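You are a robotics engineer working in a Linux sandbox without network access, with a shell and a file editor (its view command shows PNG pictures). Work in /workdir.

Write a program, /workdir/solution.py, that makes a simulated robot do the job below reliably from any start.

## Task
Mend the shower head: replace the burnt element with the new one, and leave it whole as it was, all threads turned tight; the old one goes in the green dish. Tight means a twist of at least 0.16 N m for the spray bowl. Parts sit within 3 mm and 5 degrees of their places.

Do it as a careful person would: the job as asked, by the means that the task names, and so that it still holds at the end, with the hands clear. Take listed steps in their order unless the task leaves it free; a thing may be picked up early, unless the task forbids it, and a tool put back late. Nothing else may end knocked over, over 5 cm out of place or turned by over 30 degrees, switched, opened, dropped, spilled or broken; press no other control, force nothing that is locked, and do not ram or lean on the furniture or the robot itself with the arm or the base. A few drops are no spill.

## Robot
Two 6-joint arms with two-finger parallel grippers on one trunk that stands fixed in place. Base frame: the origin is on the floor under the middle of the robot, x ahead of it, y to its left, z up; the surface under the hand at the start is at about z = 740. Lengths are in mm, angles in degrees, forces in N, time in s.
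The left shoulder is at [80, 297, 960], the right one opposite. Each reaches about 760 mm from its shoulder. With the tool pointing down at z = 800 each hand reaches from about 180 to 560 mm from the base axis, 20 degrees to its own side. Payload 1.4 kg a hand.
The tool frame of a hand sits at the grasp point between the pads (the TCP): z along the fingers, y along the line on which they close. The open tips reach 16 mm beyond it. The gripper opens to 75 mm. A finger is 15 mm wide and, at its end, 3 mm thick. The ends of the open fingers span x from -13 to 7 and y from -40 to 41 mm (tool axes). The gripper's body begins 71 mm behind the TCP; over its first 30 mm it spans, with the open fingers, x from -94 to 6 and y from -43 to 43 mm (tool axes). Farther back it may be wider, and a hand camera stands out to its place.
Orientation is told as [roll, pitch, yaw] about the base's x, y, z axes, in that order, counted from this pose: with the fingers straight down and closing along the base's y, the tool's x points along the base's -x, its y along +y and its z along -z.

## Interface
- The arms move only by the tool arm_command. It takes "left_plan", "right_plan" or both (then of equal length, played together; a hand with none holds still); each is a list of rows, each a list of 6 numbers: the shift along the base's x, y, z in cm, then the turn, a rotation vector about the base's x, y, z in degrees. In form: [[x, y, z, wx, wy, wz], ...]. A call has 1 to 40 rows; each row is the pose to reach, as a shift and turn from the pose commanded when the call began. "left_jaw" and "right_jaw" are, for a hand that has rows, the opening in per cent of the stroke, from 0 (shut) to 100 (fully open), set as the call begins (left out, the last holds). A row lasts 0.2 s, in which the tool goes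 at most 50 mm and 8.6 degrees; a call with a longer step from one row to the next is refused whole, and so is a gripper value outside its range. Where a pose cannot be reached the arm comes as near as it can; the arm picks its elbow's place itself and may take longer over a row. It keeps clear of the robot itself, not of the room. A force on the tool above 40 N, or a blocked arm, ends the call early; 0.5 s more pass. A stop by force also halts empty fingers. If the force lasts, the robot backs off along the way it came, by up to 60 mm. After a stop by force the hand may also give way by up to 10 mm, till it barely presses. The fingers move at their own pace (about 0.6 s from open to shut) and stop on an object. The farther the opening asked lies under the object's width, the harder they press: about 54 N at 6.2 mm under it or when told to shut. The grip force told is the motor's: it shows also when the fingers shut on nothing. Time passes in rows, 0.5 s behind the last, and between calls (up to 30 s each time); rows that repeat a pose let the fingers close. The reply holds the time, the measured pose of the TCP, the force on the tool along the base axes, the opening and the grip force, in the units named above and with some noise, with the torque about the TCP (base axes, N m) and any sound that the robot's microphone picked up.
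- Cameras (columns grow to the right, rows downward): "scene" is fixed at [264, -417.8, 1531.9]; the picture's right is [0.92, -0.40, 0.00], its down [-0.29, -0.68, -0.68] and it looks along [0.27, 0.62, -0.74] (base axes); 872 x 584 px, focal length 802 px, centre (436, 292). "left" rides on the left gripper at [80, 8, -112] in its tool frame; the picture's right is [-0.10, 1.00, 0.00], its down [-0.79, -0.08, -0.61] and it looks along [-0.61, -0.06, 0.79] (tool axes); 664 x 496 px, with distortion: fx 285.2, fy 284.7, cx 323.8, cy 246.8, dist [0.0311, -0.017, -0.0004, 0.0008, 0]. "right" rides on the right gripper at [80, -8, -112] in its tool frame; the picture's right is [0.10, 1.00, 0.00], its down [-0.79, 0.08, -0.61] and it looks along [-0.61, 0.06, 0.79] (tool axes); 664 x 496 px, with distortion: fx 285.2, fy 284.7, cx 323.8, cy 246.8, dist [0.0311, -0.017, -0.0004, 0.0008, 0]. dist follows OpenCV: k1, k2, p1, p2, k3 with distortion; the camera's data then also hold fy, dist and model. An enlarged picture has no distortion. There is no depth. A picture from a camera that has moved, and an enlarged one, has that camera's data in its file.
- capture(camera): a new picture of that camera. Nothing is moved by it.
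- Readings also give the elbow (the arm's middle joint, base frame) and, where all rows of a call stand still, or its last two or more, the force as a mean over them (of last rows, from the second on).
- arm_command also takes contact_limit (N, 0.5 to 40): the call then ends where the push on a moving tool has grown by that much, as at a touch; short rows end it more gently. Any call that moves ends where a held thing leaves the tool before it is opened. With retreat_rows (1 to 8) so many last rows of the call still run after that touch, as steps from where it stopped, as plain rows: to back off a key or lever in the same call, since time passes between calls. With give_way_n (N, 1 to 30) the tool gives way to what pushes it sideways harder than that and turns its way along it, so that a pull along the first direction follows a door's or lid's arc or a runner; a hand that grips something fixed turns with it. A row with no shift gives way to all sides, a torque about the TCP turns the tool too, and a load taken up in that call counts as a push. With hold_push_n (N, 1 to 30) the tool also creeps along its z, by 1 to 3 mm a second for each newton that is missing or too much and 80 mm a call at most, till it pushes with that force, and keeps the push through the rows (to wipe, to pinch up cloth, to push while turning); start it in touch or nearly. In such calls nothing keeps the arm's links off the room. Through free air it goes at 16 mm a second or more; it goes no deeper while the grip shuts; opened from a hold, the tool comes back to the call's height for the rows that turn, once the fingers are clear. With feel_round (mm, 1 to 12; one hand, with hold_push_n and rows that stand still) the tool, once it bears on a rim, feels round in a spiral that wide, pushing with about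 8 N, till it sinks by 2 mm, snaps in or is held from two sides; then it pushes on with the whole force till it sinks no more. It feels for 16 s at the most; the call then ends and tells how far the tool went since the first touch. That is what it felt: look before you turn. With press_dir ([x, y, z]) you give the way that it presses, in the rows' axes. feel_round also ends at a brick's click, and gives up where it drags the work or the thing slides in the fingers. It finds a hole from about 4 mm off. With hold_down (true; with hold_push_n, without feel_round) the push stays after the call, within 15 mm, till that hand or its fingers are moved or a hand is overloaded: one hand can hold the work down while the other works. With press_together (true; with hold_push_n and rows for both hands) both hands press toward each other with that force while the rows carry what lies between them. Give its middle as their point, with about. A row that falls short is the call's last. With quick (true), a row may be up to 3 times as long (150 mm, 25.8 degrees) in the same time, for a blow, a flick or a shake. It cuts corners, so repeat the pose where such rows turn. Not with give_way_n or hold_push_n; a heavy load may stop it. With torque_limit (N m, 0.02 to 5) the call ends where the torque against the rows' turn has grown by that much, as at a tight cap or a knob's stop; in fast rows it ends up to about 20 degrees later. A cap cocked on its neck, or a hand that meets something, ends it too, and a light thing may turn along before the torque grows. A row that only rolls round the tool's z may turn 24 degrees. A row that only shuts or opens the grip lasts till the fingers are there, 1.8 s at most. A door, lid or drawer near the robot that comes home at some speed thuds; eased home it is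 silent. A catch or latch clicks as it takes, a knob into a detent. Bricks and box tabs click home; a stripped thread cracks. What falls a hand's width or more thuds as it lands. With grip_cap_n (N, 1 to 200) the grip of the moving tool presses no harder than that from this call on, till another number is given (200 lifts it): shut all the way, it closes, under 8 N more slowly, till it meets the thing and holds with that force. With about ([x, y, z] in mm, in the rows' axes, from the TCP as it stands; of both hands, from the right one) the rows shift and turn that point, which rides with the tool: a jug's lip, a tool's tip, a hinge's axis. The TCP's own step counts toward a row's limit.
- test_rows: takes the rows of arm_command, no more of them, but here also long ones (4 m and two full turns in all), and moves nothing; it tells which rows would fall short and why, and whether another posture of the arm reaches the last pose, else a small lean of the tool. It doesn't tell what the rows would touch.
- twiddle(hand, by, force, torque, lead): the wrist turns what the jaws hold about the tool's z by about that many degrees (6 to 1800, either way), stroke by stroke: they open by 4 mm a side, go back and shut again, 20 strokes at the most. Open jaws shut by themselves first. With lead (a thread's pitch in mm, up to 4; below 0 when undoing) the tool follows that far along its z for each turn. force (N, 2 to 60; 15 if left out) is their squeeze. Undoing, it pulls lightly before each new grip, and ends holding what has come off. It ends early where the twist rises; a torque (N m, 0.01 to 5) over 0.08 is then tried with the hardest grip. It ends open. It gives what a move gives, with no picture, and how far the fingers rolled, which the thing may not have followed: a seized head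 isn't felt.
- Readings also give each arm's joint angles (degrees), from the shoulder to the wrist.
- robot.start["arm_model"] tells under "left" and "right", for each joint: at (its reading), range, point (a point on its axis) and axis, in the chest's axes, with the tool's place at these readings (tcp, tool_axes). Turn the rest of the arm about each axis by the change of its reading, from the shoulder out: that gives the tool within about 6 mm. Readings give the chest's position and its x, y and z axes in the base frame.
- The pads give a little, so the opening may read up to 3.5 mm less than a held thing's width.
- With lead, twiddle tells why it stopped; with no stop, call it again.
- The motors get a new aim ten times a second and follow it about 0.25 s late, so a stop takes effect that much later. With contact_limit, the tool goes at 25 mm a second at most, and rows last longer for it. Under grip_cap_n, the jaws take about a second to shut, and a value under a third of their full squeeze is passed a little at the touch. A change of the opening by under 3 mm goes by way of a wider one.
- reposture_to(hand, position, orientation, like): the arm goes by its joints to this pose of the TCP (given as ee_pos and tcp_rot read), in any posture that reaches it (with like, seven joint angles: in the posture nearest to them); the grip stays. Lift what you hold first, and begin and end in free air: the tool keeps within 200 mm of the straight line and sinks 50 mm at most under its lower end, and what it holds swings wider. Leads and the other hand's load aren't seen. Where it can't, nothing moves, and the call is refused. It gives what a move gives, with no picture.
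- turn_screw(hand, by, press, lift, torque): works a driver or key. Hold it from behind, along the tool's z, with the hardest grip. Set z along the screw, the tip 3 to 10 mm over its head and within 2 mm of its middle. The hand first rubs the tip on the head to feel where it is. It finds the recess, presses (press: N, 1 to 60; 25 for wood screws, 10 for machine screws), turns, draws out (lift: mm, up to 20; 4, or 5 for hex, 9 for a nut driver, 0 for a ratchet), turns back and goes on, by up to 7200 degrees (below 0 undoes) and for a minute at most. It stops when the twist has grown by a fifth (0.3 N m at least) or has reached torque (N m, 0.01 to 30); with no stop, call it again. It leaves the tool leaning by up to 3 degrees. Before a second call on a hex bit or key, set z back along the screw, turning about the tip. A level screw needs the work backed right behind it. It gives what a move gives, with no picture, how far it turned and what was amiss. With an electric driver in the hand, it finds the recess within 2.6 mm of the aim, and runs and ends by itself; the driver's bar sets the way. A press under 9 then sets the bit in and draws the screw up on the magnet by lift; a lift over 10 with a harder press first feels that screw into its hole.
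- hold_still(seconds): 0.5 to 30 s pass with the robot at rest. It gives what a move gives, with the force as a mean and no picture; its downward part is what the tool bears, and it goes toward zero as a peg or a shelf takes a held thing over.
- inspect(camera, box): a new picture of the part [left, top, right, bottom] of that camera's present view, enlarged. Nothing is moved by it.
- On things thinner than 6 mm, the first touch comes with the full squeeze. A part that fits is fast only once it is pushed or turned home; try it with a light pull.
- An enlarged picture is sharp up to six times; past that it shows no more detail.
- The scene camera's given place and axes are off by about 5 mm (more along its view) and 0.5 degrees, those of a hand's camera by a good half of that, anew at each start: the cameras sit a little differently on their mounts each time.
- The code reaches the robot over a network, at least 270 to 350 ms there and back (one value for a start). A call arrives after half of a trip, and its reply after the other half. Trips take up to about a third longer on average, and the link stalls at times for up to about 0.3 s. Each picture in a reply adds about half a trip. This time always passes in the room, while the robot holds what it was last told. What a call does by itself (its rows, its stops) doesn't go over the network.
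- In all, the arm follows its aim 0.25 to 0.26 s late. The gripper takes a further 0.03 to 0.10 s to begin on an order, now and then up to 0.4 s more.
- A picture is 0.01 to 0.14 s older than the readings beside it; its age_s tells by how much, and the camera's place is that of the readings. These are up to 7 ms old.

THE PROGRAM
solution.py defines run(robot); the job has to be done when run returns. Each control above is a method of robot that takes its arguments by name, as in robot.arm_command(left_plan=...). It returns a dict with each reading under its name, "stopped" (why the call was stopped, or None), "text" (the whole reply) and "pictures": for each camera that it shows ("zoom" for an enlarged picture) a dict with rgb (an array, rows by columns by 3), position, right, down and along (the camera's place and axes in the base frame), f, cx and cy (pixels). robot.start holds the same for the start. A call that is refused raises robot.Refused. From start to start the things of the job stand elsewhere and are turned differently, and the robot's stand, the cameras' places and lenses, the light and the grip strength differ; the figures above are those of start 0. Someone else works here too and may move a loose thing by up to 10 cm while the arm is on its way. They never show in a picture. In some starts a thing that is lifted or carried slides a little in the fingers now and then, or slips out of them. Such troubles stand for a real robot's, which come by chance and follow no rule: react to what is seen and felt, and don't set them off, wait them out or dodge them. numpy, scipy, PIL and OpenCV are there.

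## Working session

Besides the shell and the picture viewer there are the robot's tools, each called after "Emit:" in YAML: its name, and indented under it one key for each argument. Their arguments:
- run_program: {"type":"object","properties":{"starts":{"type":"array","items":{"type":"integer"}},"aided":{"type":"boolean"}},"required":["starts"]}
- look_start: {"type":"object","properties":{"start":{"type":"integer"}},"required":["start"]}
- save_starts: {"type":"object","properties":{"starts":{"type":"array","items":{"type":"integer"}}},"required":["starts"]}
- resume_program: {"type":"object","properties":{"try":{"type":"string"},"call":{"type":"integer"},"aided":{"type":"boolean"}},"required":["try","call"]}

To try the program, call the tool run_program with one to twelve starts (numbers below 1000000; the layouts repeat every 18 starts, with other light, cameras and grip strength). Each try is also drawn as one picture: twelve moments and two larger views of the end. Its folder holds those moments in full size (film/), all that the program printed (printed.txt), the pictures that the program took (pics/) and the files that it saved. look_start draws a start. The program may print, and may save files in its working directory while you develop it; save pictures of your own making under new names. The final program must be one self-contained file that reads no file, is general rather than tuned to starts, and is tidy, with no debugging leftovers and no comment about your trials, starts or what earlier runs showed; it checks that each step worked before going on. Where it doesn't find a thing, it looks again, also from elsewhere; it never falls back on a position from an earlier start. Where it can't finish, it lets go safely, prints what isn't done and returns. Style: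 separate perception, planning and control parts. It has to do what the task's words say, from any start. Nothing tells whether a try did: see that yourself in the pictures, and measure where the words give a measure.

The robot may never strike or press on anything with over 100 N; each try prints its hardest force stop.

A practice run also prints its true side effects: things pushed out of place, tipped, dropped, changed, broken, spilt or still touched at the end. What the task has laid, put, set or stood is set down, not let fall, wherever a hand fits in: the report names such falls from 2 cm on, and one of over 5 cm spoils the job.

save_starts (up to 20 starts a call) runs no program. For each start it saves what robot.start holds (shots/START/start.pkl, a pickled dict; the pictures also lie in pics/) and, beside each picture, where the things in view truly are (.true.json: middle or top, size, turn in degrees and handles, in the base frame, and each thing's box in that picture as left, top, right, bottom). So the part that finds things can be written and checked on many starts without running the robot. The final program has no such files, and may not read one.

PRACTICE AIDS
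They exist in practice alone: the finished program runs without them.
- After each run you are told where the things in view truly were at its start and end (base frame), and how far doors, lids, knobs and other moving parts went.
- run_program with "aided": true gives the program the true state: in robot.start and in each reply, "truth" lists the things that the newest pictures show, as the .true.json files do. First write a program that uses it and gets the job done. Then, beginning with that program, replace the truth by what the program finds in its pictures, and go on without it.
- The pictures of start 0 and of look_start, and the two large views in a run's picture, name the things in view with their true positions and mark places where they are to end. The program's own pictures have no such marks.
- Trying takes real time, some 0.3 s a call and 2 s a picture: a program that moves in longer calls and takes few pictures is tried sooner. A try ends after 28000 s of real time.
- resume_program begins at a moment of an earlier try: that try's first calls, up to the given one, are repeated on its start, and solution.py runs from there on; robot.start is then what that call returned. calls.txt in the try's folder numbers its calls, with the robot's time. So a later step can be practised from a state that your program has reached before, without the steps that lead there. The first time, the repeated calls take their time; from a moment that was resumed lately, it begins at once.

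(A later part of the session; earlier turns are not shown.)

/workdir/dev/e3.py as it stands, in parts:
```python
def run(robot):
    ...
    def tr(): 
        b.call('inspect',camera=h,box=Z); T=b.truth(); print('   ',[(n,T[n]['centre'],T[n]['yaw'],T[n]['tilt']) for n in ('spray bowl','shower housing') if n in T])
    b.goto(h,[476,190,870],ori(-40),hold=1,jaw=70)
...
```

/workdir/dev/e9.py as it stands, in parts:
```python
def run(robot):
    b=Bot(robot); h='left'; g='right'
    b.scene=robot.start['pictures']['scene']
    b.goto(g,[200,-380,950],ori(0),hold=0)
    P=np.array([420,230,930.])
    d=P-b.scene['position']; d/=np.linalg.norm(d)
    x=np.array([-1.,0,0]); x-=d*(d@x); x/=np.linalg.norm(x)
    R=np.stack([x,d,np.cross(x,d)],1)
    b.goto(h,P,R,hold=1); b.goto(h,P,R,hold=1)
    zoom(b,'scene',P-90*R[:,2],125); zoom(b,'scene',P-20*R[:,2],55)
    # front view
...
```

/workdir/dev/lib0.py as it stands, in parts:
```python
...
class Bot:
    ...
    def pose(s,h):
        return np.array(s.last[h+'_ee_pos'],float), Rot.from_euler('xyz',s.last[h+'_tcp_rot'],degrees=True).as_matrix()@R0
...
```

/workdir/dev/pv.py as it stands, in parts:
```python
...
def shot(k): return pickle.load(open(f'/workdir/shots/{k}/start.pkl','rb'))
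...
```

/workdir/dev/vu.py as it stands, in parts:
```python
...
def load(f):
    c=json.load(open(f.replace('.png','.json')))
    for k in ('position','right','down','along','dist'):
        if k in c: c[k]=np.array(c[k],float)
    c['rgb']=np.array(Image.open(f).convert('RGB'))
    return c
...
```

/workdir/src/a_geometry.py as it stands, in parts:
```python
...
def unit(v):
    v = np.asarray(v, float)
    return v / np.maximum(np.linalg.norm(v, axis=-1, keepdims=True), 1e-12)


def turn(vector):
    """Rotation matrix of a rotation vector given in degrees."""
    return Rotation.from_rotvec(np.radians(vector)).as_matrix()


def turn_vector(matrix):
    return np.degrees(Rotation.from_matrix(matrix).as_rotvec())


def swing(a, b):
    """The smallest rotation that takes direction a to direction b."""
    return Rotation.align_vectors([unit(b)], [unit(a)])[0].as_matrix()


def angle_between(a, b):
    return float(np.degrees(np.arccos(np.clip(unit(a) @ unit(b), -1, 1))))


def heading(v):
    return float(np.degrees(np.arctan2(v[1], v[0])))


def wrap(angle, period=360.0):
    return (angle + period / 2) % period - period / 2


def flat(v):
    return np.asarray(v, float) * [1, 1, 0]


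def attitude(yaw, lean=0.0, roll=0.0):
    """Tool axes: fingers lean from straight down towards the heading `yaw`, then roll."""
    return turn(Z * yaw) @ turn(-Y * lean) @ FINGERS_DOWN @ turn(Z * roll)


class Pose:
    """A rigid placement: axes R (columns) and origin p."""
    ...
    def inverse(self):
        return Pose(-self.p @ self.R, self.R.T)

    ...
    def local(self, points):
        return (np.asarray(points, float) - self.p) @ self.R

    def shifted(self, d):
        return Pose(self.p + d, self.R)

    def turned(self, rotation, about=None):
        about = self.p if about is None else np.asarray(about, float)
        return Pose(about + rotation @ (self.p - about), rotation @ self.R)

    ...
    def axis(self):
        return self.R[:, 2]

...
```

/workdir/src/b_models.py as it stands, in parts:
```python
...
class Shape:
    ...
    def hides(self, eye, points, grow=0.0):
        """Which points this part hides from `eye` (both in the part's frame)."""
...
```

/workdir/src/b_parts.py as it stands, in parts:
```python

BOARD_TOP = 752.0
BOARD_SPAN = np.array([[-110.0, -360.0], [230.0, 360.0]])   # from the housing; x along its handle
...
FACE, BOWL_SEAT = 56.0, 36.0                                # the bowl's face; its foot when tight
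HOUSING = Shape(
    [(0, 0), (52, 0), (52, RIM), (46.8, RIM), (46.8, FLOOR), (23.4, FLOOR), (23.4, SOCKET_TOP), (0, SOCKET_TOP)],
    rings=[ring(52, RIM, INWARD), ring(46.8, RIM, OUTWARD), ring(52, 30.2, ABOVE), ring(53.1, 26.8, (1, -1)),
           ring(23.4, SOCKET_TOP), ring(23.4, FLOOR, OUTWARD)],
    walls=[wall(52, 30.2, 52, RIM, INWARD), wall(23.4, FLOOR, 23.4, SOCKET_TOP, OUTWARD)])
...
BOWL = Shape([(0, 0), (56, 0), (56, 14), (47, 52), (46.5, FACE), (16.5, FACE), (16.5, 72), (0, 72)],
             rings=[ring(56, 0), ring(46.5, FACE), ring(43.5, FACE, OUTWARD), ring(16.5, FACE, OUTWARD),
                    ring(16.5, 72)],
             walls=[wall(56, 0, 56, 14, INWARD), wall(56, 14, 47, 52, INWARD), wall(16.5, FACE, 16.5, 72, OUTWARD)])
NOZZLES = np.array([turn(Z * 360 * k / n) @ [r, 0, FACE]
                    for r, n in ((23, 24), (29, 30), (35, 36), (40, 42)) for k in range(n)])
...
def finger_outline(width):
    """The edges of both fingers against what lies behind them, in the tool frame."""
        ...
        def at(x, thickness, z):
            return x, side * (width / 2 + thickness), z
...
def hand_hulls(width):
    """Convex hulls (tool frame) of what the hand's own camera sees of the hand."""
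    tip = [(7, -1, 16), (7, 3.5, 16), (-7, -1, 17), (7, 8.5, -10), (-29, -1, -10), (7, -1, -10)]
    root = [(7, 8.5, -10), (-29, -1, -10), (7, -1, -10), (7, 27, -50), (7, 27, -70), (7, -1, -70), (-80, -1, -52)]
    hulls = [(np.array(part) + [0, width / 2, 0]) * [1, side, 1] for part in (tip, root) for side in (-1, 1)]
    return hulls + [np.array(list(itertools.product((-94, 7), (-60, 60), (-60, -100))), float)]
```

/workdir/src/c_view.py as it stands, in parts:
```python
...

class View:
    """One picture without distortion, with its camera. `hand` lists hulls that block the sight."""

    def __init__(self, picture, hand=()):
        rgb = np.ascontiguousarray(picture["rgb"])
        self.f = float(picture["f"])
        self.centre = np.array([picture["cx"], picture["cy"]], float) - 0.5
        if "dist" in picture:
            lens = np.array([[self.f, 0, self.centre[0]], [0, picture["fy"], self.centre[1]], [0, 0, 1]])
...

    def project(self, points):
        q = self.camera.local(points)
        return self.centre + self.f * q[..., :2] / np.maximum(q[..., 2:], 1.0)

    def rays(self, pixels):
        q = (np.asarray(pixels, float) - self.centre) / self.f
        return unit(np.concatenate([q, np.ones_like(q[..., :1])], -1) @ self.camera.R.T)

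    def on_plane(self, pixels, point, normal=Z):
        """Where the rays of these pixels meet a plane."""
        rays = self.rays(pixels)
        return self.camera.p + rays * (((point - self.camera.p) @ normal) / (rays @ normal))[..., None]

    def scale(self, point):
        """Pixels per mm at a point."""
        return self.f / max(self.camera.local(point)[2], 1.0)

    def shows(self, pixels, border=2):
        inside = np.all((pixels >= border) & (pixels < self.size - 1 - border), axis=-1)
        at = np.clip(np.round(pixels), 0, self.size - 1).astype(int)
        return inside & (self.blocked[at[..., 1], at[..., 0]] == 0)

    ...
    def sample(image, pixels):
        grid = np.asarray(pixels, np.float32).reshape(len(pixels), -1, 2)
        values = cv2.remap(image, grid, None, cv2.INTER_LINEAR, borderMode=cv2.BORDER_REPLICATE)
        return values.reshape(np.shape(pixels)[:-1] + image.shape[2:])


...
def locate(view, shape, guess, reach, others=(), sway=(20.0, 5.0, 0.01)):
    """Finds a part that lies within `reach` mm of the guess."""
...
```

View /workdir/pics/m.png

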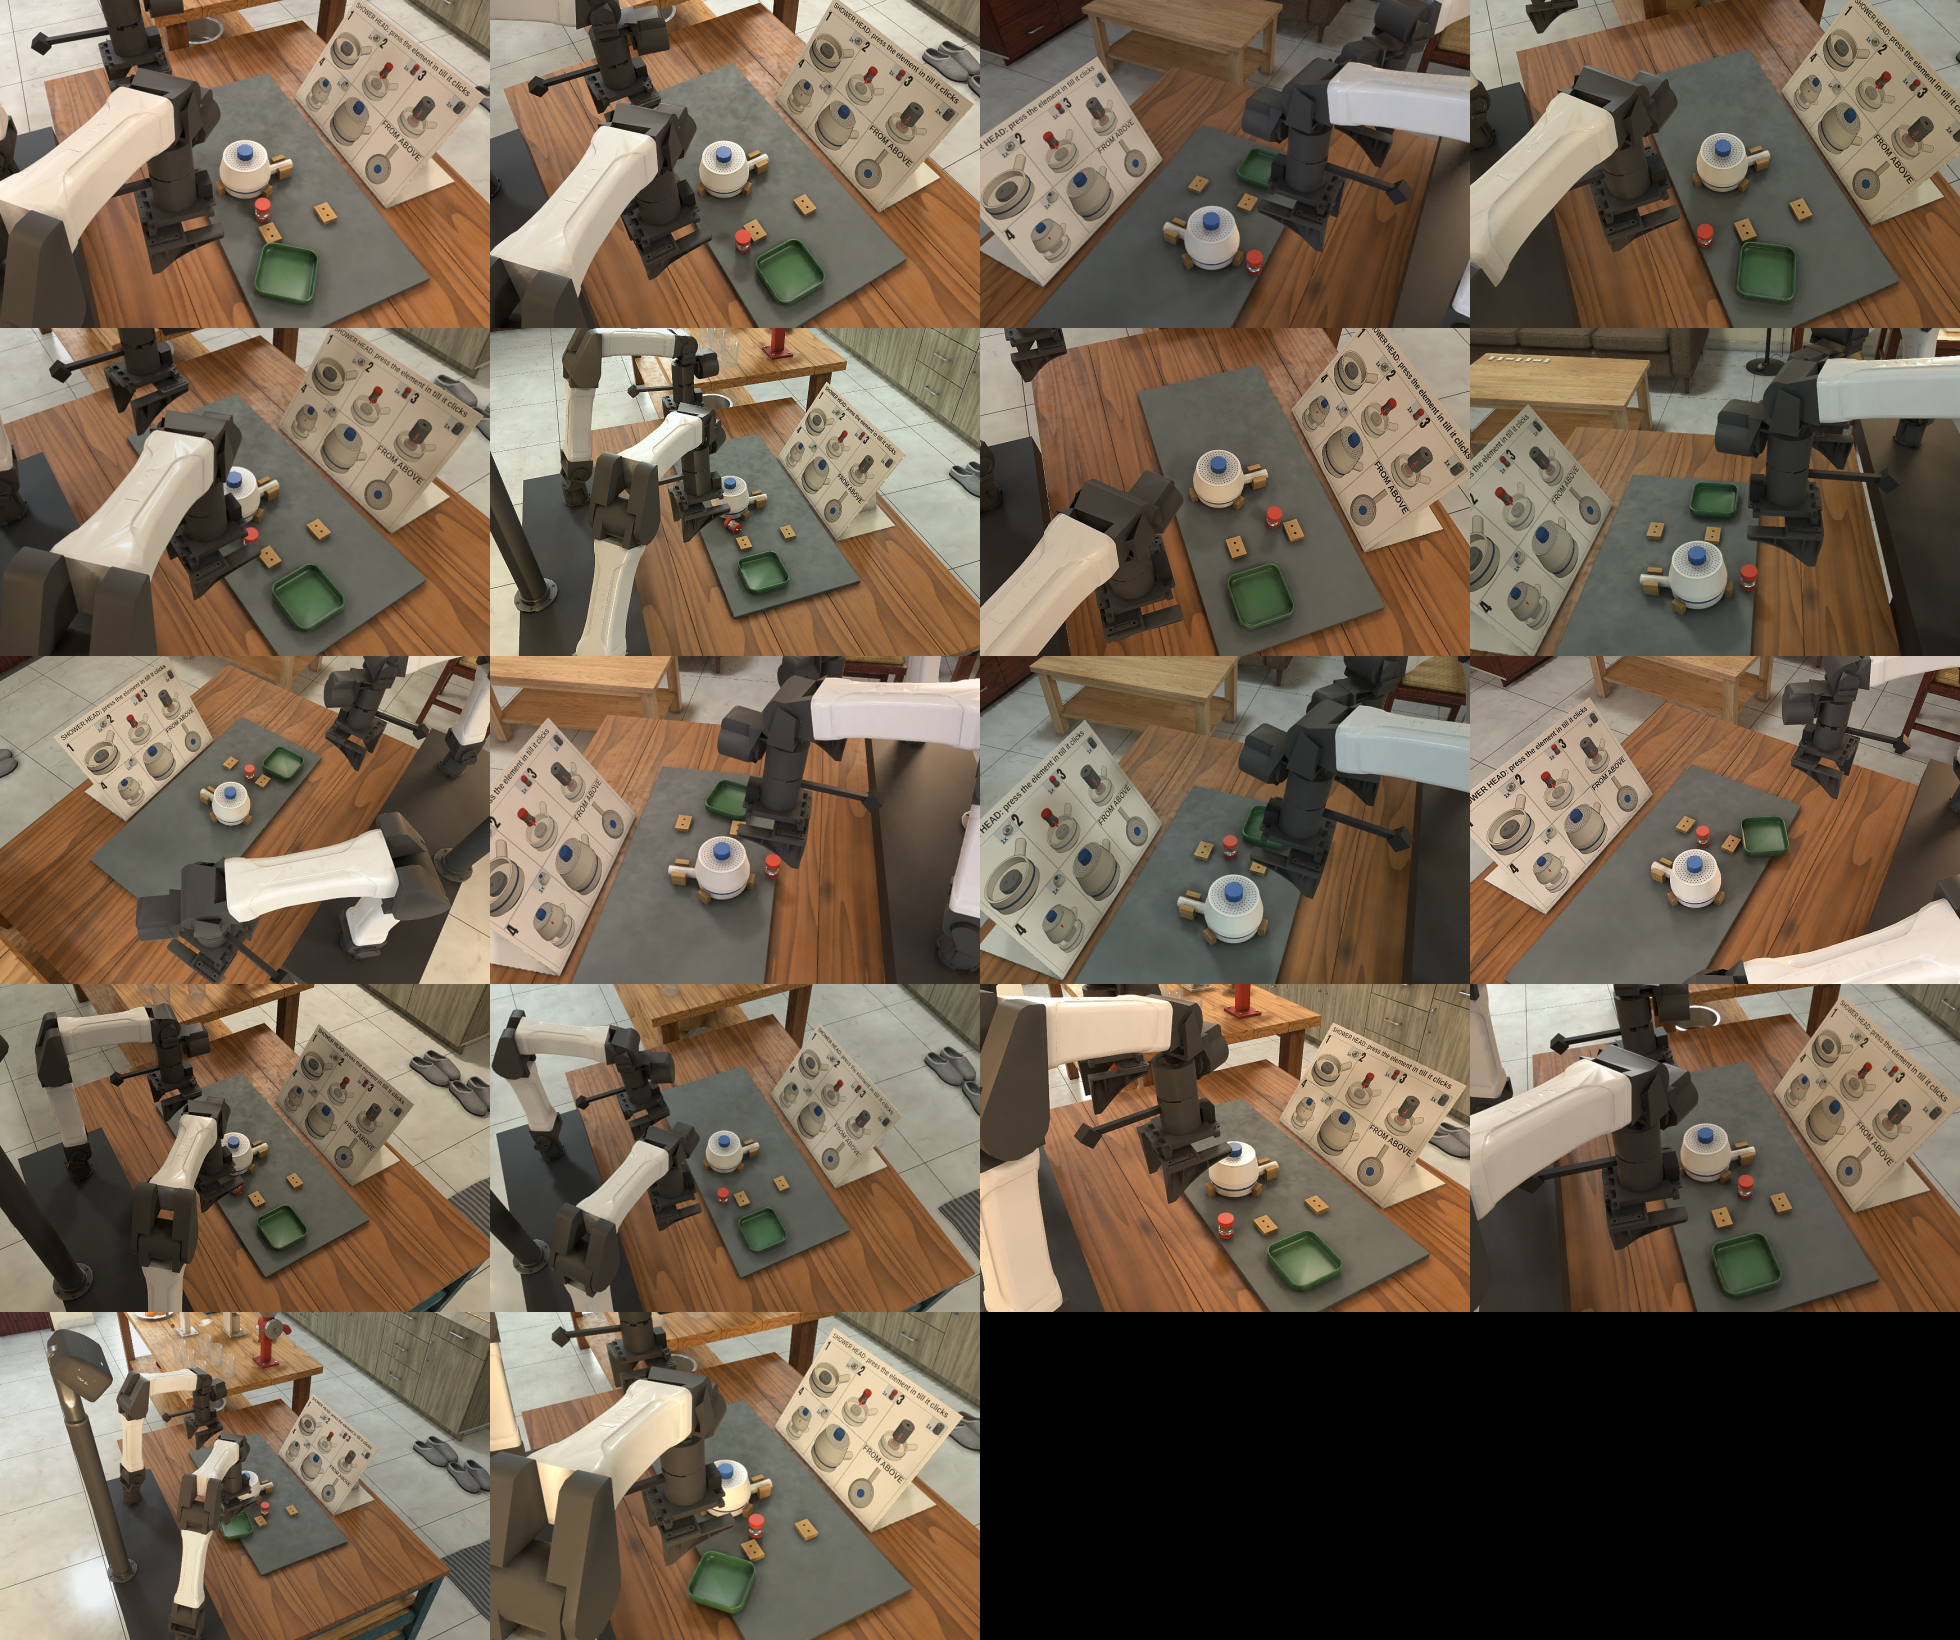

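```bash
cd /workdir; python3 - <<'EOF'
s=open('src/c_view.py').read()
old=s[s.index('class View:'):s.index('    def project(self')]
new='''def camera_of(picture):
    u, _, vt = np.linalg.svd(np.stack([picture["right"], picture["down"], picture["along"]], 1))
    return Pose(picture["position"], u @ vt)


class View:
    """One picture without distortion, with its camera. `hulls` are bodies that block the sight."""

    def __init__(self, picture, hulls=(), camera=None):
        rgb = np.ascontiguousarray(picture["rgb"])
        self.f = float(picture["f"])
        self.centre = np.array([picture["cx"], picture["cy"]], float) - 0.5
        if picture.get("dist") is not None:
            lens = np.array([[self.f, 0, self.centre[0]], [0, picture["fy"], self.centre[1]], [0, 0, 1]])
            plain = lens.copy()
            plain[1, 1] = self.f
            rgb = cv2.undistort(rgb, lens, np.asarray(picture["dist"], float), None, plain)
        self.camera = camera or camera_of(picture)
        self.rgb = rgb
        self.size = np.array(rgb.shape[1::-1])
        self.tone = np.log(cv2.GaussianBlur(rgb.astype(np.float32), (0, 0), 0.9) + 25)
        self.blocked = np.zeros(rgb.shape[:2], np.uint8)
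        for hull in hulls:
            outline = cv2.convexHull(np.clip(self.project(hull), -2e4, 2e4).astype(np.int32))
            cv2.fillConvexPoly(self.blocked, outline, 1)

'''
s=s.replace(old,new)
open('src/c_view.py','w').write(s)
EOF
cat > src/e_plan.py <<'EOF'


# ======================================================================================
# Planning
# ======================================================================================

ARM_BASES = {"left": np.array([60.0, 300.0, 960.0]), "right": np.array([60.0, -300.0, 960.0])}
UPPER_ARM, FOREARM = 264.0, 252.2
PAD = np.array([0.0, 0.0, 8.0])        # the point of the tool frame that goes onto a part's axis


def bearing(side, point):
    return heading(np.asarray(point) - ARM_BASES[side])


def joint_margin(side, tool):
    """How far the arm stays from its nearest limit (mm of reach or degrees of a wrist joint)."""
    wrist = tool.at([-43.9, 0, -166.3])
    out = unit(flat(wrist - ARM_BASES[side]))
    across = np.cross(Z, out)
    pointing = unit(tool.axis - (tool.axis @ across) * across)
    span = wrist - 73.7 * pointing - ARM_BASES[side] - 20 * out
    length = min(np.linalg.norm(span), UPPER_ARM + FOREARM - 0.01)
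    bend = np.arccos(np.clip((FOREARM ** 2 + length ** 2 - UPPER_ARM ** 2) / (2 * FOREARM * length), -1, 1))
    pitch = np.degrees(np.arctan2(span[2], span @ out) - bend - np.arctan2(pointing[2], pointing @ out)) - 14.15
    sideways = np.degrees(np.arcsin(tool.axis @ across))
    roll = angle_between(across - (across @ tool.axis) * tool.axis, tool.R[:, 1])
    return min(UPPER_ARM + FOREARM - np.linalg.norm(span), span @ out - 90,
               88 - abs(wrap(pitch)), 88 - abs(sideways), 118 - roll)


def grasp_pose(point, yaw, lean, roll=0.0):
    """The tool pose that has the pads at a point."""
    axes = attitude(yaw, lean, roll)
    return Pose(point - axes @ PAD, axes)


class Body:
    """The hand and its load as upright pegs: a point of the tool frame, a radius and a depth."""

    def __init__(self, width, load=None, grip=None):
        finger = [(0, 2, 11, 7), (-10, 4, -10, 16), (-5, 13, -50, 15), (-45, 13, -50, 18), (-78, 10, -60, 16)]
        balls = [(x, side * (width / 2 + y), z, r) for x, y, z, r in finger for side in (-1, 1)]
        balls += [(87, 0, -121, 24), (40, 0, -121, 12), (-20, 0, -100, 36), (-65, 0, -100, 36), (-44, 0, -166, 45)]
        self.balls = np.array(balls, float)
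        self.load, self.grip = load, grip

    def pegs(self, tool):
        """Rows of x, y, lowest z and radius."""
        radii = self.balls[:, 3]
        pegs = np.column_stack([tool.at(self.balls[:, :3]) - np.outer(radii, Z), radii])
        if self.load:
            pegs = np.vstack([pegs, load_pegs(self.load, tool @ self.grip)])
        return pegs


def load_pegs(shape, pose):
    droop = shape.radius * np.hypot(*pose.axis[:2])
    return np.array([[*(pose.at(Z * h) - Z * droop), shape.radius] for h in (0, shape.height)])


class Obstacles:
    """What stands on the board, as upright posts (x, y, top, radius), and the card behind it."""

    def __init__(self, posts=(), board=None):
        self.posts = np.array(posts, float).reshape(-1, 4)
        self.board = board

    def gaps(self, pegs):
        """Sideways and upward gaps between each peg and each post."""
        apart = np.linalg.norm(pegs[:, None, :2] - self.posts[:, :2], axis=2)
        return apart - pegs[:, None, 3] - self.posts[:, 3], pegs[:, None, 2] - self.posts[:, 2]

    def clearance(self, pegs):
        room = np.maximum(*self.gaps(pegs)).min(initial=100.0)
        if self.board:
            room = min(room, (BOARD_SPAN[1, 0] + 15 - self.board.local(pegs[:, :3])[:, 0] - pegs[:, 3]).min())
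        return room

    def lift(self, pegs, margin):
        """How far the pegs must rise to keep the margin from the board and from all posts."""
        sideways, upward = self.gaps(pegs)
        return margin - min(upward[sideways < margin + 10].min(initial=1e3), pegs[:, 2].min() - BOARD_TOP)


def between(side, start, goal, fractions):
    """Poses on the way from start to goal; the wrist turns the way that its joints allow."""
    yaws = [bearing(side, pose.p) + wrap(heading(pose.R[:, 1]) - 90 - bearing(side, pose.p)) for pose in (start, goal)]
    first, last = (turn(-Z * yaw) @ pose.R for yaw, pose in zip(yaws, (start, goal)))
    rest = turn_vector(last @ first.T)
    return [Pose(start.p + f * (goal.p - start.p),
                 turn(Z * (yaws[0] + f * (yaws[1] - yaws[0]))) @ turn(f * rest) @ first) for f in fractions]


def route(side, start, goal, body, obstacles, margin):
    """The lowest way over the obstacles: straight up, across and straight down, as needed."""
    sweep = np.linalg.norm(flat(goal.p - start.p)) + 2.5 * np.linalg.norm(turn_vector(goal.R @ start.R.T))
    poses = between(side, start, goal, np.linspace(0, 1, int(sweep / 12) + 2))
    needed = np.array([pose.p[2] + obstacles.lift(body.pegs(pose), margin) for pose in poses])
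    steps = np.arange(len(poses))
    needed[0], needed[-1] = max(needed[0], start.p[2]), max(needed[-1], goal.p[2])
    sloped = (needed - 14.0 * np.maximum(np.abs(steps[:, None] - steps) - 1, 0)).max(1)
    heights = np.maximum(sloped, np.minimum(np.maximum.accumulate(needed), np.maximum.accumulate(needed[::-1])[::-1]))
    return [pose.shifted(Z * (z - pose.p[2])) for pose, z in zip(poses, heights)] + [goal]


def paced(start, poses, step, angle):
    """Poses along a way at an even pace: at most `step` mm and `angle` degrees apart."""
    way = [start] + list(poses)
    turns = [turn_vector(b.R @ a.R.T) for a, b in zip(way, way[1:])]
    costs = [max(np.linalg.norm(b.p - a.p) / step, np.linalg.norm(w) / angle, 1e-6)
             for a, b, w in zip(way, way[1:], turns)]
    marks = np.r_[0, np.cumsum(costs)]
    result = []
    for mark in np.linspace(0, marks[-1], int(np.ceil(marks[-1])) + 1)[1:]:
        k = min(np.searchsorted(marks, mark) - 1, len(costs) - 1)
        f = (mark - marks[k]) / costs[k]
        result.append(Pose(way[k].p + f * (way[k + 1].p - way[k].p), turn(f * turns[k]) @ way[k].R))
    return result


def ease(side, poses, body, obstacles):
    """A merit of a set of tool poses: negative if one is out of reach or touches something."""
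    reach = min(joint_margin(side, pose) for pose in poses) - 6
    room = min(obstacles.clearance(body.pegs(pose)) for pose in poses) - 4
    return min(reach, room) if min(reach, room) < 0 else np.sqrt(min(reach, 30)) + np.sqrt(min(room, 25))


def yaws_around(side, point, spread=115):
    return bearing(side, point) + np.arange(-spread, spread + 1, 5.0)
EOF
cat > /tmp/a.py <<'EOF'
exec(open('/workdir/dev/pv.py').read()); exec(open('/workdir/src/e_plan.py').read())
def rng(side,p,lean,m=6,dz=(0,),roll=0):
    ok=[y for y in np.arange(-180,180,2.) if min(joint_margin(side,grasp_pose(np.array(p,float)+Z*d,y,lean,roll)) for d in dz)>m]
    segs=np.split(ok,np.where(np.diff(ok)>2.1)[0]+1) if ok else []
    return [(int(s[0]),int(s[-1])) for s in segs]
for h in [(525,40),(525,90),(525,140),(525,190),(525,240),(475,140),(475,240)]:
    print(h,'knob',rng('left',(*h,856),30,dz=(0,15)),'lift',rng('left',(*h,856),30,dz=(70,)),'knob35',rng('left',(*h,856),35,dz=(0,15)),'el55',rng('left',(*h,827),55,dz=(0,30)),'el50',rng('left',(*h,827),50,dz=(0,30)))
for p in [(457,153),(427,98),(400,300),(450,350),(380,250)]:
    print(p,'-35',rng('left',(*p,772),-35,dz=(0,30)),'0',rng('left',(*p,772),0,dz=(0,30)))
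for p in [(610,122),(560,0),(433,-92),(430,-50),(579,16),(374,106)]:
    print(p,'55',rng('left',(*p,796),55,dz=(0,30)))
EOF
python3 /tmp/a.py
```

```text
(525, 40) knob [(-98, 38)] lift [(-82, 24)] knob35 [(-100, 42)] el55 [(-106, 46)] el50 [(-106, 46)]
(525, 90) knob [(-104, 56)] lift [(-92, 44)] knob35 [(-106, 56)] el55 [(-104, 56)] el50 [(-106, 56)]
(525, 140) knob [(-106, 68)] lift [(-94, 56)] knob35 [(-104, 66)] el55 [(-102, 64)] el50 [(-102, 64)]
(525, 190) knob [(-104, 78)] lift [(-92, 66)] knob35 [(-102, 76)] el55 [(-98, 70)] el50 [(-100, 72)]
(525, 240) knob [(-102, 86)] lift [(-88, 74)] knob35 [(-98, 84)] el55 [(-92, 78)] el50 [(-94, 80)]
(475, 140) knob [(-122, 80)] lift [(-108, 66)] knob35 [(-118, 76)] el55 [(-108, 66)] el50 [(-112, 68)]
(475, 240) knob [(-110, 94)] lift [(-100, 84)] knob35 [(-108, 90)] el55 [(-94, 78)] el50 [(-98, 82)]
(457, 153) -35 [(-146, -94), (52, 104)] 0 [(-136, 96)]
(427, 98) -35 [(-154, -100), (42, 96)] 0 [(-146, 88)]
(400, 300) -35 [(-130, -48), (48, 130)] 0 [(-118, 118)]
(450, 350) -35 [(-120, -58), (72, 134)] 0 [(-110, 124)]
(380, 250) -35 [(-140, -50), (32, 122)] 0 [(-128, 110)]
(610, 122) 55 [(-84, 48)]
(560, 0) 55 [(-96, 34)]
(433, -92) 55 [(-122, 30)]
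(430, -50) 55 [(-126, 38)]
(579, 16) 55 [(-92, 34)]
(374, 106) 55 [(-116, 52)]
```

```bash
cd /workdir; cat > src/f_control.py <<'EOF'


# ======================================================================================
# Control
# ======================================================================================

FULL_OPENING = 75.0
BRISK, STEADY, SLOW = (30.0, 7.0), (16.0, 5.0), (4.0, 2.0)      # mm and degrees a row


class Trouble(Exception):
    """A step that didn't work."""


class Lost(Trouble):
    """A part is no longer where it was expected, in the hand or on the board."""


class Rig:
    """The link to the robot, with its latest readings."""

    def __init__(self, robot):
        self.robot = robot
        self.readings = dict(robot.start)
        self.wide = {name: View(picture) for name, picture in robot.start["pictures"].items()}

    def call(self, control, **arguments):
        try:
            reply = getattr(self.robot, control)(**arguments)
        except self.robot.Refused as refusal:
            raise Trouble(f"{control} was refused: {refusal}") from refusal
        self.readings.update(reply)
        return reply

    def picture(self, name, point=None, radius=None):
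        """A camera's whole picture, or an enlarged one of a ball (in the camera's frame)."""
        if point is None:
            return self.call("capture", camera=name)["pictures"][name]
        wide, depth = self.wide[name], max(point[2], 40.0)
        half = wide.size / 2 * np.clip(2 * wide.f * radius / depth / wide.size[1], 1 / 6, 1)
        middle = np.clip(wide.centre + wide.f * point[:2] / depth, half, wide.size - half)
        box = [int(round(edge)) for edge in (*(middle - half), *(middle + half))]
        return self.call("inspect", camera=name, box=box)["pictures"]["zoom"]


class SceneCamera:
    def __init__(self, rig):
        self.rig = rig

    def look(self, point=None, radius=None):
        local = None if point is None else self.rig.wide["scene"].camera.local(point)
        return View(self.rig.picture("scene", local, radius))


class Hand:
    """One arm with its gripper and camera.

    The joints read a few degrees off, so poses are levelled by `tilt`, which is taken from
    upright parts that the camera sees, and the camera's place is set right on the fingers.
    """

    def __init__(self, rig, side):
        self.rig, self.side = rig, side
        self.tilt = np.eye(3)
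        self.eye = self.mount = self.pose.inverse() @ rig.wide[side].camera
        self.load = self.grip = None
        self.heard = ""

    def reading(self, name):
        return self.rig.readings[f"{self.side}_{name}"]

    @property
    def pose(self):
        axes = Rotation.from_euler("xyz", self.reading("tcp_rot"), degrees=True).as_matrix()
        return Pose(self.reading("ee_pos"), self.tilt @ axes @ FINGERS_DOWN)

    @property
    def width(self):
        return float(self.reading("width"))

    @property
    def body(self):
        return Body(self.width, self.load and self.load.shape, self.grip)

    def look(self, point=None, radius=None, masked=True):
        local = None if point is None else (self.pose @ self.eye).local(point)
        picture = self.rig.picture(self.side, local, radius)
        tool = camera_of(picture) @ self.mount.inverse()
        self.rig.readings[f"{self.side}_ee_pos"] = tool.p
        self.rig.readings[f"{self.side}_tcp_rot"] = Rotation.from_matrix(tool.R @ FINGERS_DOWN).as_euler("xyz", True)
        hulls = [self.pose.at(hull) for hull in hand_hulls(self.width)] if masked else []
        return View(picture, hulls, self.pose @ self.eye)

    def calibrate(self):
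        """Finds where the camera really sits, from the outline of the open fingers."""
        view = self.look(self.pose.at(Z * -12), 50, masked=False)
        fit = locate(view, finger_outline(FULL_OPENING), self.pose, 8, sway=(4, 0.05, 0.05))
        if fit.share > 0.6:
            self.eye = fit.pose.inverse() @ view.camera
        return fit.share > 0.6

    def level(self, upright, *others):
        """Takes a part that stands upright as the plumb line; returns the poses set right."""
        correction = swing(upright.axis, Z)
        self.tilt = correction @ self.tilt
        return [pose.turned(correction, self.pose.p) for pose in (upright, *others)]

    def play(self, poses, origin=None, **options):
        """Plays poses as rows, counted from `origin` (the present pose). Returns why it stopped."""
        origin = origin or self.pose
        self.heard = ""
        for first in range(0, len(poses), 40):
            rows = [[*map(float, (pose.p - origin.p) / 10), *map(float, turn_vector(pose.R @ origin.R.T))]
                    for pose in poses[first:first + 40]]
            reply = self.rig.call("arm_command", **{f"{self.side}_plan": rows}, **options)
            self.heard += "".join(line for line in reply["text"].splitlines() if line.startswith("heard"))
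            if reply["stopped"]:
                return reply["stopped"]
            origin = poses[first:first + 40][-1]
        return None

    def follow(self, poses, pace=STEADY, origin=None, opening=None, **options):
        """Goes through the poses at an even pace and comes to rest."""
        if opening is not None:
            options[f"{self.side}_jaw"] = float(np.clip(100 * opening / FULL_OPENING, 0, 100))
        rows = paced(origin or self.pose, poses, *pace)
        stop = self.play(rows + rows[-1:], origin, **options)
        if self.load and self.width < self.load.width - 8:
            self.load = None
            raise Lost("the part slipped out of the fingers")
        return stop

    def shift(self, offset, pace=SLOW, **options):
        return self.follow([self.pose.shifted(offset)], pace, **options)

    def travel(self, goal, obstacles, margin=25.0, pace=BRISK, opening=None):
        """Goes to a pose over whatever stands in the way."""
        body = self.body if opening is None else Body(max(opening, self.width))
        stop = self.follow(route(self.side, self.pose, goal, body, obstacles, margin), pace, opening=opening)
        if stop and np.linalg.norm(self.pose.p - goal.p) > 25:
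            raise Trouble(f"the {self.side} hand was stopped on its way: {stop}")

    def open(self, opening):
        self.load = None
        self.follow([self.pose], opening=opening)

    def close(self, force):
        self.follow([self.pose], opening=0, grip_cap_n=float(force))

    def press(self, force, seconds=1.0, **options):
        """Creeps straight down till the tool pushes with a force."""
        return self.play([self.pose] * int(seconds * 5), hold_push_n=float(force), press_dir=[0, 0, -1], **options)
EOF
cat >> src/d_find.py <<'EOF'


def is_blue(tone):
    return (tone[..., 2] - tone[..., 0] > 0.38) & (tone[..., 2] - tone[..., 1] > 0.12)


def is_red(tone):
    warm, yellow = tone[..., 0] - tone[..., 1], tone[..., 1] - tone[..., 2]
    return (warm > 0.42) & (warm - yellow > 0.32)


def is_green(tone):
    return (tone[..., 1] - tone[..., 0] > 0.08) & (2 * tone[..., 1] - tone[..., 0] - tone[..., 2] > 0.33)


def is_wood(tone):
    return (tone[..., 0] - tone[..., 2] > 0.45) & (tone[..., 1] - tone[..., 2] > 0.25) & (tone[..., 0] > 4.7)


def patches(view, colour, height, least):
    """Middles of the patches of a colour (over `least` mm square), laid at a height; largest first."""
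    mask = (colour(view.tone) & (view.blocked == 0)).astype(np.uint8)
    _, _, stats, middles = cv2.connectedComponentsWithStats(cv2.morphologyEx(mask, cv2.MORPH_OPEN, np.ones((2, 2))))
    found = []
    for pixels, middle in zip(stats[1:, 4], middles[1:]):
        if view.rays(middle)[2] < -0.05:
            point = view.on_plane(middle, Z * height)
            area = pixels / view.scale(point) ** 2
            if area > least and np.all((point[:2] > WORK_AREA[0]) & (point[:2] < WORK_AREA[1])):
                found.append((area, point))
    return [point for _, point in sorted(found, key=lambda item: -item[0])]


def at_height(view, pose, shape, height):
    """Slides a pose along the line of sight till its middle lies at a height."""
    middle = pose.at(Z * shape.height / 2)
    return pose.shifted(view.on_plane(view.project(middle), Z * height) - middle)


def find_handle(view, housing):
    """The heading of the housing's white handle, or None."""
    headings = np.arange(0, 360, 2.0)
    along = np.array([[r, y, 22] for r in np.arange(66, 110, 4) for y in (-5, 0, 5)], float)
    points = np.array([housing.p + along @ turn(Z * a).T for a in headings]).reshape(-1, 3)
    pixels = view.project(points)
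    seen = view.shows(pixels) & ~BOWL.hides(view.camera.p - housing.p - Z * BOWL_SEAT,
                                            points - housing.p - Z * BOWL_SEAT, 4)
    seen &= ~HOUSING.hides(view.camera.p - housing.p, points - housing.p, 4)
    white = np.median(view.sample(view.tone, view.project(housing.p + Z * BOWL_SEAT + 0.9 * NOZZLES + Z * 5.6)), 0)
    tone = view.sample(view.tone, pixels) - white
    score = (seen & (tone.min(1) > -0.4) & (np.ptp(tone, axis=1) < 0.25)).reshape(len(headings), -1).mean(1)
    if score.max() < 0.4:
        return None
    near = np.abs(wrap(headings - headings[score.argmax()])) < 20
    return headings[score.argmax()] + np.average(wrap(headings - headings[score.argmax()])[near], weights=score[near])


def find_dish(view, near, reach):
    """The dish's pose (origin on its floor) within `reach` of a point, or None."""
    cell = 3.0
    span = np.arange(-reach - 90, reach + 90.1, cell)
    ground = np.stack(np.broadcast_arrays(near[0] + span, near[1] + span[:, None], BOARD_TOP + 16), -1)
    pixels = view.project(ground)
    seen = view.shows(pixels) & (view.camera.local(ground)[..., 2] > 20)
    vote = (seen * np.where(is_green(view.sample(view.tone, pixels)), 1, -1)).astype(np.float32)
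    square = np.stack(np.meshgrid(*[np.arange(-30, 31) * cell] * 2), -1)
    best = (0.0, None)
    for yaw in np.arange(0, 90, 7.5):
        inside = np.linalg.norm(np.maximum(np.abs(square @ turn(Z * yaw)[:2, :2]) - 40, 0), axis=-1) < 15
        score = cv2.matchTemplate(vote, inside.astype(np.float32), cv2.TM_CCORR) / inside.sum()
        row, column = np.unravel_index(score.argmax(), score.shape)
        if score.max() > best[0]:
            best = (score.max(), Pose([*ground[row + 30, column + 30, :2], BOARD_TOP + 4], turn(Z * yaw)))
    return Fit(best[1], best[0])
EOF
sed -i 's|^BOARD_TOP = 752.0|BOARD_TOP = 752.0\nWORK_AREA = np.array([[230.0, -480.0], [730.0, 680.0]])|' src/b_parts.py
cat > /tmp/a.py <<'EOF'
exec(open('/workdir/dev/pv.py').read())
for k in range(18):
    T={}
    for c in ('scene','left','right'):
        for o in json.load(open(f'/workdir/shots/{k}/pics/000_{c}.true.json'))['things']: T[o['name']]=o
    v=View(shot(k)['pictures']['scene']); h=np.array(T['spray bowl']['centre'])
    e=np.array(T['new element']['centre']); d=np.array(T['green dish']['centre'])
    B=patches(v,is_blue,856,150); R=patches(v,is_red,790,80); G=patches(v,is_green,768,1500)
    fd=find_dish(v,G[0],40) if G else None
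    hp=Pose([*B[0][:2],752]) if B else None
    print(k,'blue',[(p-h)[:2].round() for p in B],'red',[(p-e)[:2].round() for p in R],'dish',fd and fd.pose and ((fd.pose.p-d)[:2].round(),round(fd.share,2),wrap(fd.pose.yaw-T['green dish']['yaw'],90)),'handle',hp and find_handle(v,hp), 'wood',[(p-h)[:2].round() for p in patches(v,is_wood,760,300) if abs(p[0]-h[0]-60)<165 and abs(p[1]-h[1])<350])
EOF
python3 /tmp/a.py
```

```text
0 blue [array([ -5., -18.])] red [array([ 4., -2.]), array([-12., -34.])] dish (array([ 3., -4.]), np.float64(0.69), -0.5) handle 8.733812949640289 wood [array([ 121., -157.]), array([  -7., -155.]), array([ 97., -18.]), array([-56.,  -3.]), array([ 37., -53.]), array([100.,  25.])]
1 blue [array([ -9., -21.])] red [array([ 0., -1.]), array([-13., -27.])] dish (array([-4., -1.]), np.float64(0.87), 0.0) handle 11.586206896551724 wood [array([ 116., -155.]), array([ -12., -154.]), array([ 93., -17.]), array([-60.,   1.]), array([ 33., -52.])]
2 blue [array([-4.,  1.])] red [array([-2., -7.]), array([-16.,  24.])] dish (array([9., 2.]), np.float64(0.41), -15.0) handle 358.02777777777777 wood [array([ -14., -154.]), array([ 116., -152.]), array([96.,  6.])]
3 blue [array([-2., -7.])] red [array([0., 3.]), array([-10., -22.])] dish (array([-3.,  4.]), np.float64(0.92), 0.0) handle 3.533333333333333 wood [array([ 114., -153.]), array([ -13., -150.]), array([ 93., -14.])]
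4 blue [array([ -7., -13.])] red [array([5., 3.])] dish (array([3., 1.]), np.float64(0.87), 0.0) handle None wood [array([ 122., -149.]), array([  -8., -150.]), array([99., -8.])]
5 blue [array([-3., -3.])] red [array([-20.,   3.]), array([ -4., -30.])] dish (array([-4.,  2.]), np.float64(0.8), 0.0) handle 7.408450704225352 wood [array([ -13., -149.]), array([ 117., -150.]), array([95., -5.])]
6 blue [array([3., 7.])] red [array([ 6., 11.]), array([-10., -15.])] dish (array([ 1., 10.]), np.float64(0.97), 0.0) handle 2.8176795580110494 wood [array([ 124., -144.]), array([  -7., -142.]), array([98., -2.]), array([ 37., -38.]), array([-56.,  15.]), array([101.,  40.])]
7 blue [array([-7., 20.])] red [array([-6., 11.]), array([-6., 50.])] dish (array([-5., 17.]), np.float64(0.95), 0.0) handle 356.0864864864865 wood [array([ 111., -132.]), array([ -17., -133.]), array([87., 23.])]
8 blue [array([-23.,  10.])] red [array([-19.,   5.])] dish (array([-19.,   7.]), np.float64(0.21), -1.0) handle 357.52542372881356 wood [array([ -77., -317.]), array([ -32., -143.]), array([  96., -141.]), array([75., 18.]), array([-78.,   1.]), array([10., 55.])]
9 blue [array([-3.,  3.])] red [array([-2., -6.]), array([-3., 32.])] dish (array([4., 2.]), np.float64(0.56), 1.0) handle 355.5958549222798 wood [array([ 118., -152.]), array([  -6., -156.]), array([91.,  9.]), array([30., 46.]), array([ 94., -35.])]
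10 blue [array([-14.,  13.])] red [array([-13.,   8.]), array([-26.,  45.])] dish None handle 358.3225806451613 wood [array([221., 187.]), array([ 104., -138.]), array([ -24., -128.]), array([82., 18.])]
11 blue [array([-2.,  1.])] red [array([ 3., -7.]), array([-17.,  25.])] dish (array([ 3., -8.]), np.float64(0.41), -3.0) handle 357.94736842105266 wood [array([  25., -221.]), array([ 120., -153.]), array([  -9., -154.]), array([95., 10.]), array([-59.,  -8.]), array([31., 46.]), array([ 99., -31.])]
12 blue [] red [array([ -2., -31.])] dish (array([-2., -5.]), np.float64(0.75), 0.0) handle None wood [array([ -12., -156.]), array([ 117., -156.]), array([ 96., -12.])]
13 blue [array([-8., -6.])] red [array([-6.,  1.])] dish (array([-10.,   1.]), np.float64(0.96), 0.0) handle 3.9367088607594938 wood [array([ 110., -154.]), array([ -18., -152.]), array([ 88., -11.])]
14 blue [array([ -7., -33.])] red [array([ 1., -7.]), array([-20., -45.])] dish (array([ -2., -11.]), np.float64(0.51), 0.0) handle 14.55072463768116 wood [array([ 118., -164.]), array([ -12., -162.]), array([ 97., -22.]), array([-58.,  -6.]), array([ 37., -57.]), array([103.,  23.]), array([ -86., -127.])]
15 blue [array([ -9., -15.])] red [array([-6., -5.]), array([-20., -40.])] dish (array([-7., -7.]), np.float64(0.9), 0.0) handle 5.119047619047619 wood [array([ -17., -158.]), array([ 112., -158.]), array([ 88., -13.])]
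16 blue [] red [array([8., 6.])] dish (array([ 4., -4.]), np.float64(0.38), -5.0) handle None wood [array([  -3., -150.]), array([ 126., -149.]), array([103.,  -6.])]
17 blue [array([-12.,  -6.])] red [array([-9.,  4.]), array([-27., -29.])] dish (array([-10.,   1.]), np.float64(0.69), 1.0) handle None wood [array([ -19., -149.]), array([ 106., -152.]), array([ 83., -12.]), array([ 20., -49.]), array([87., 31.])]
```

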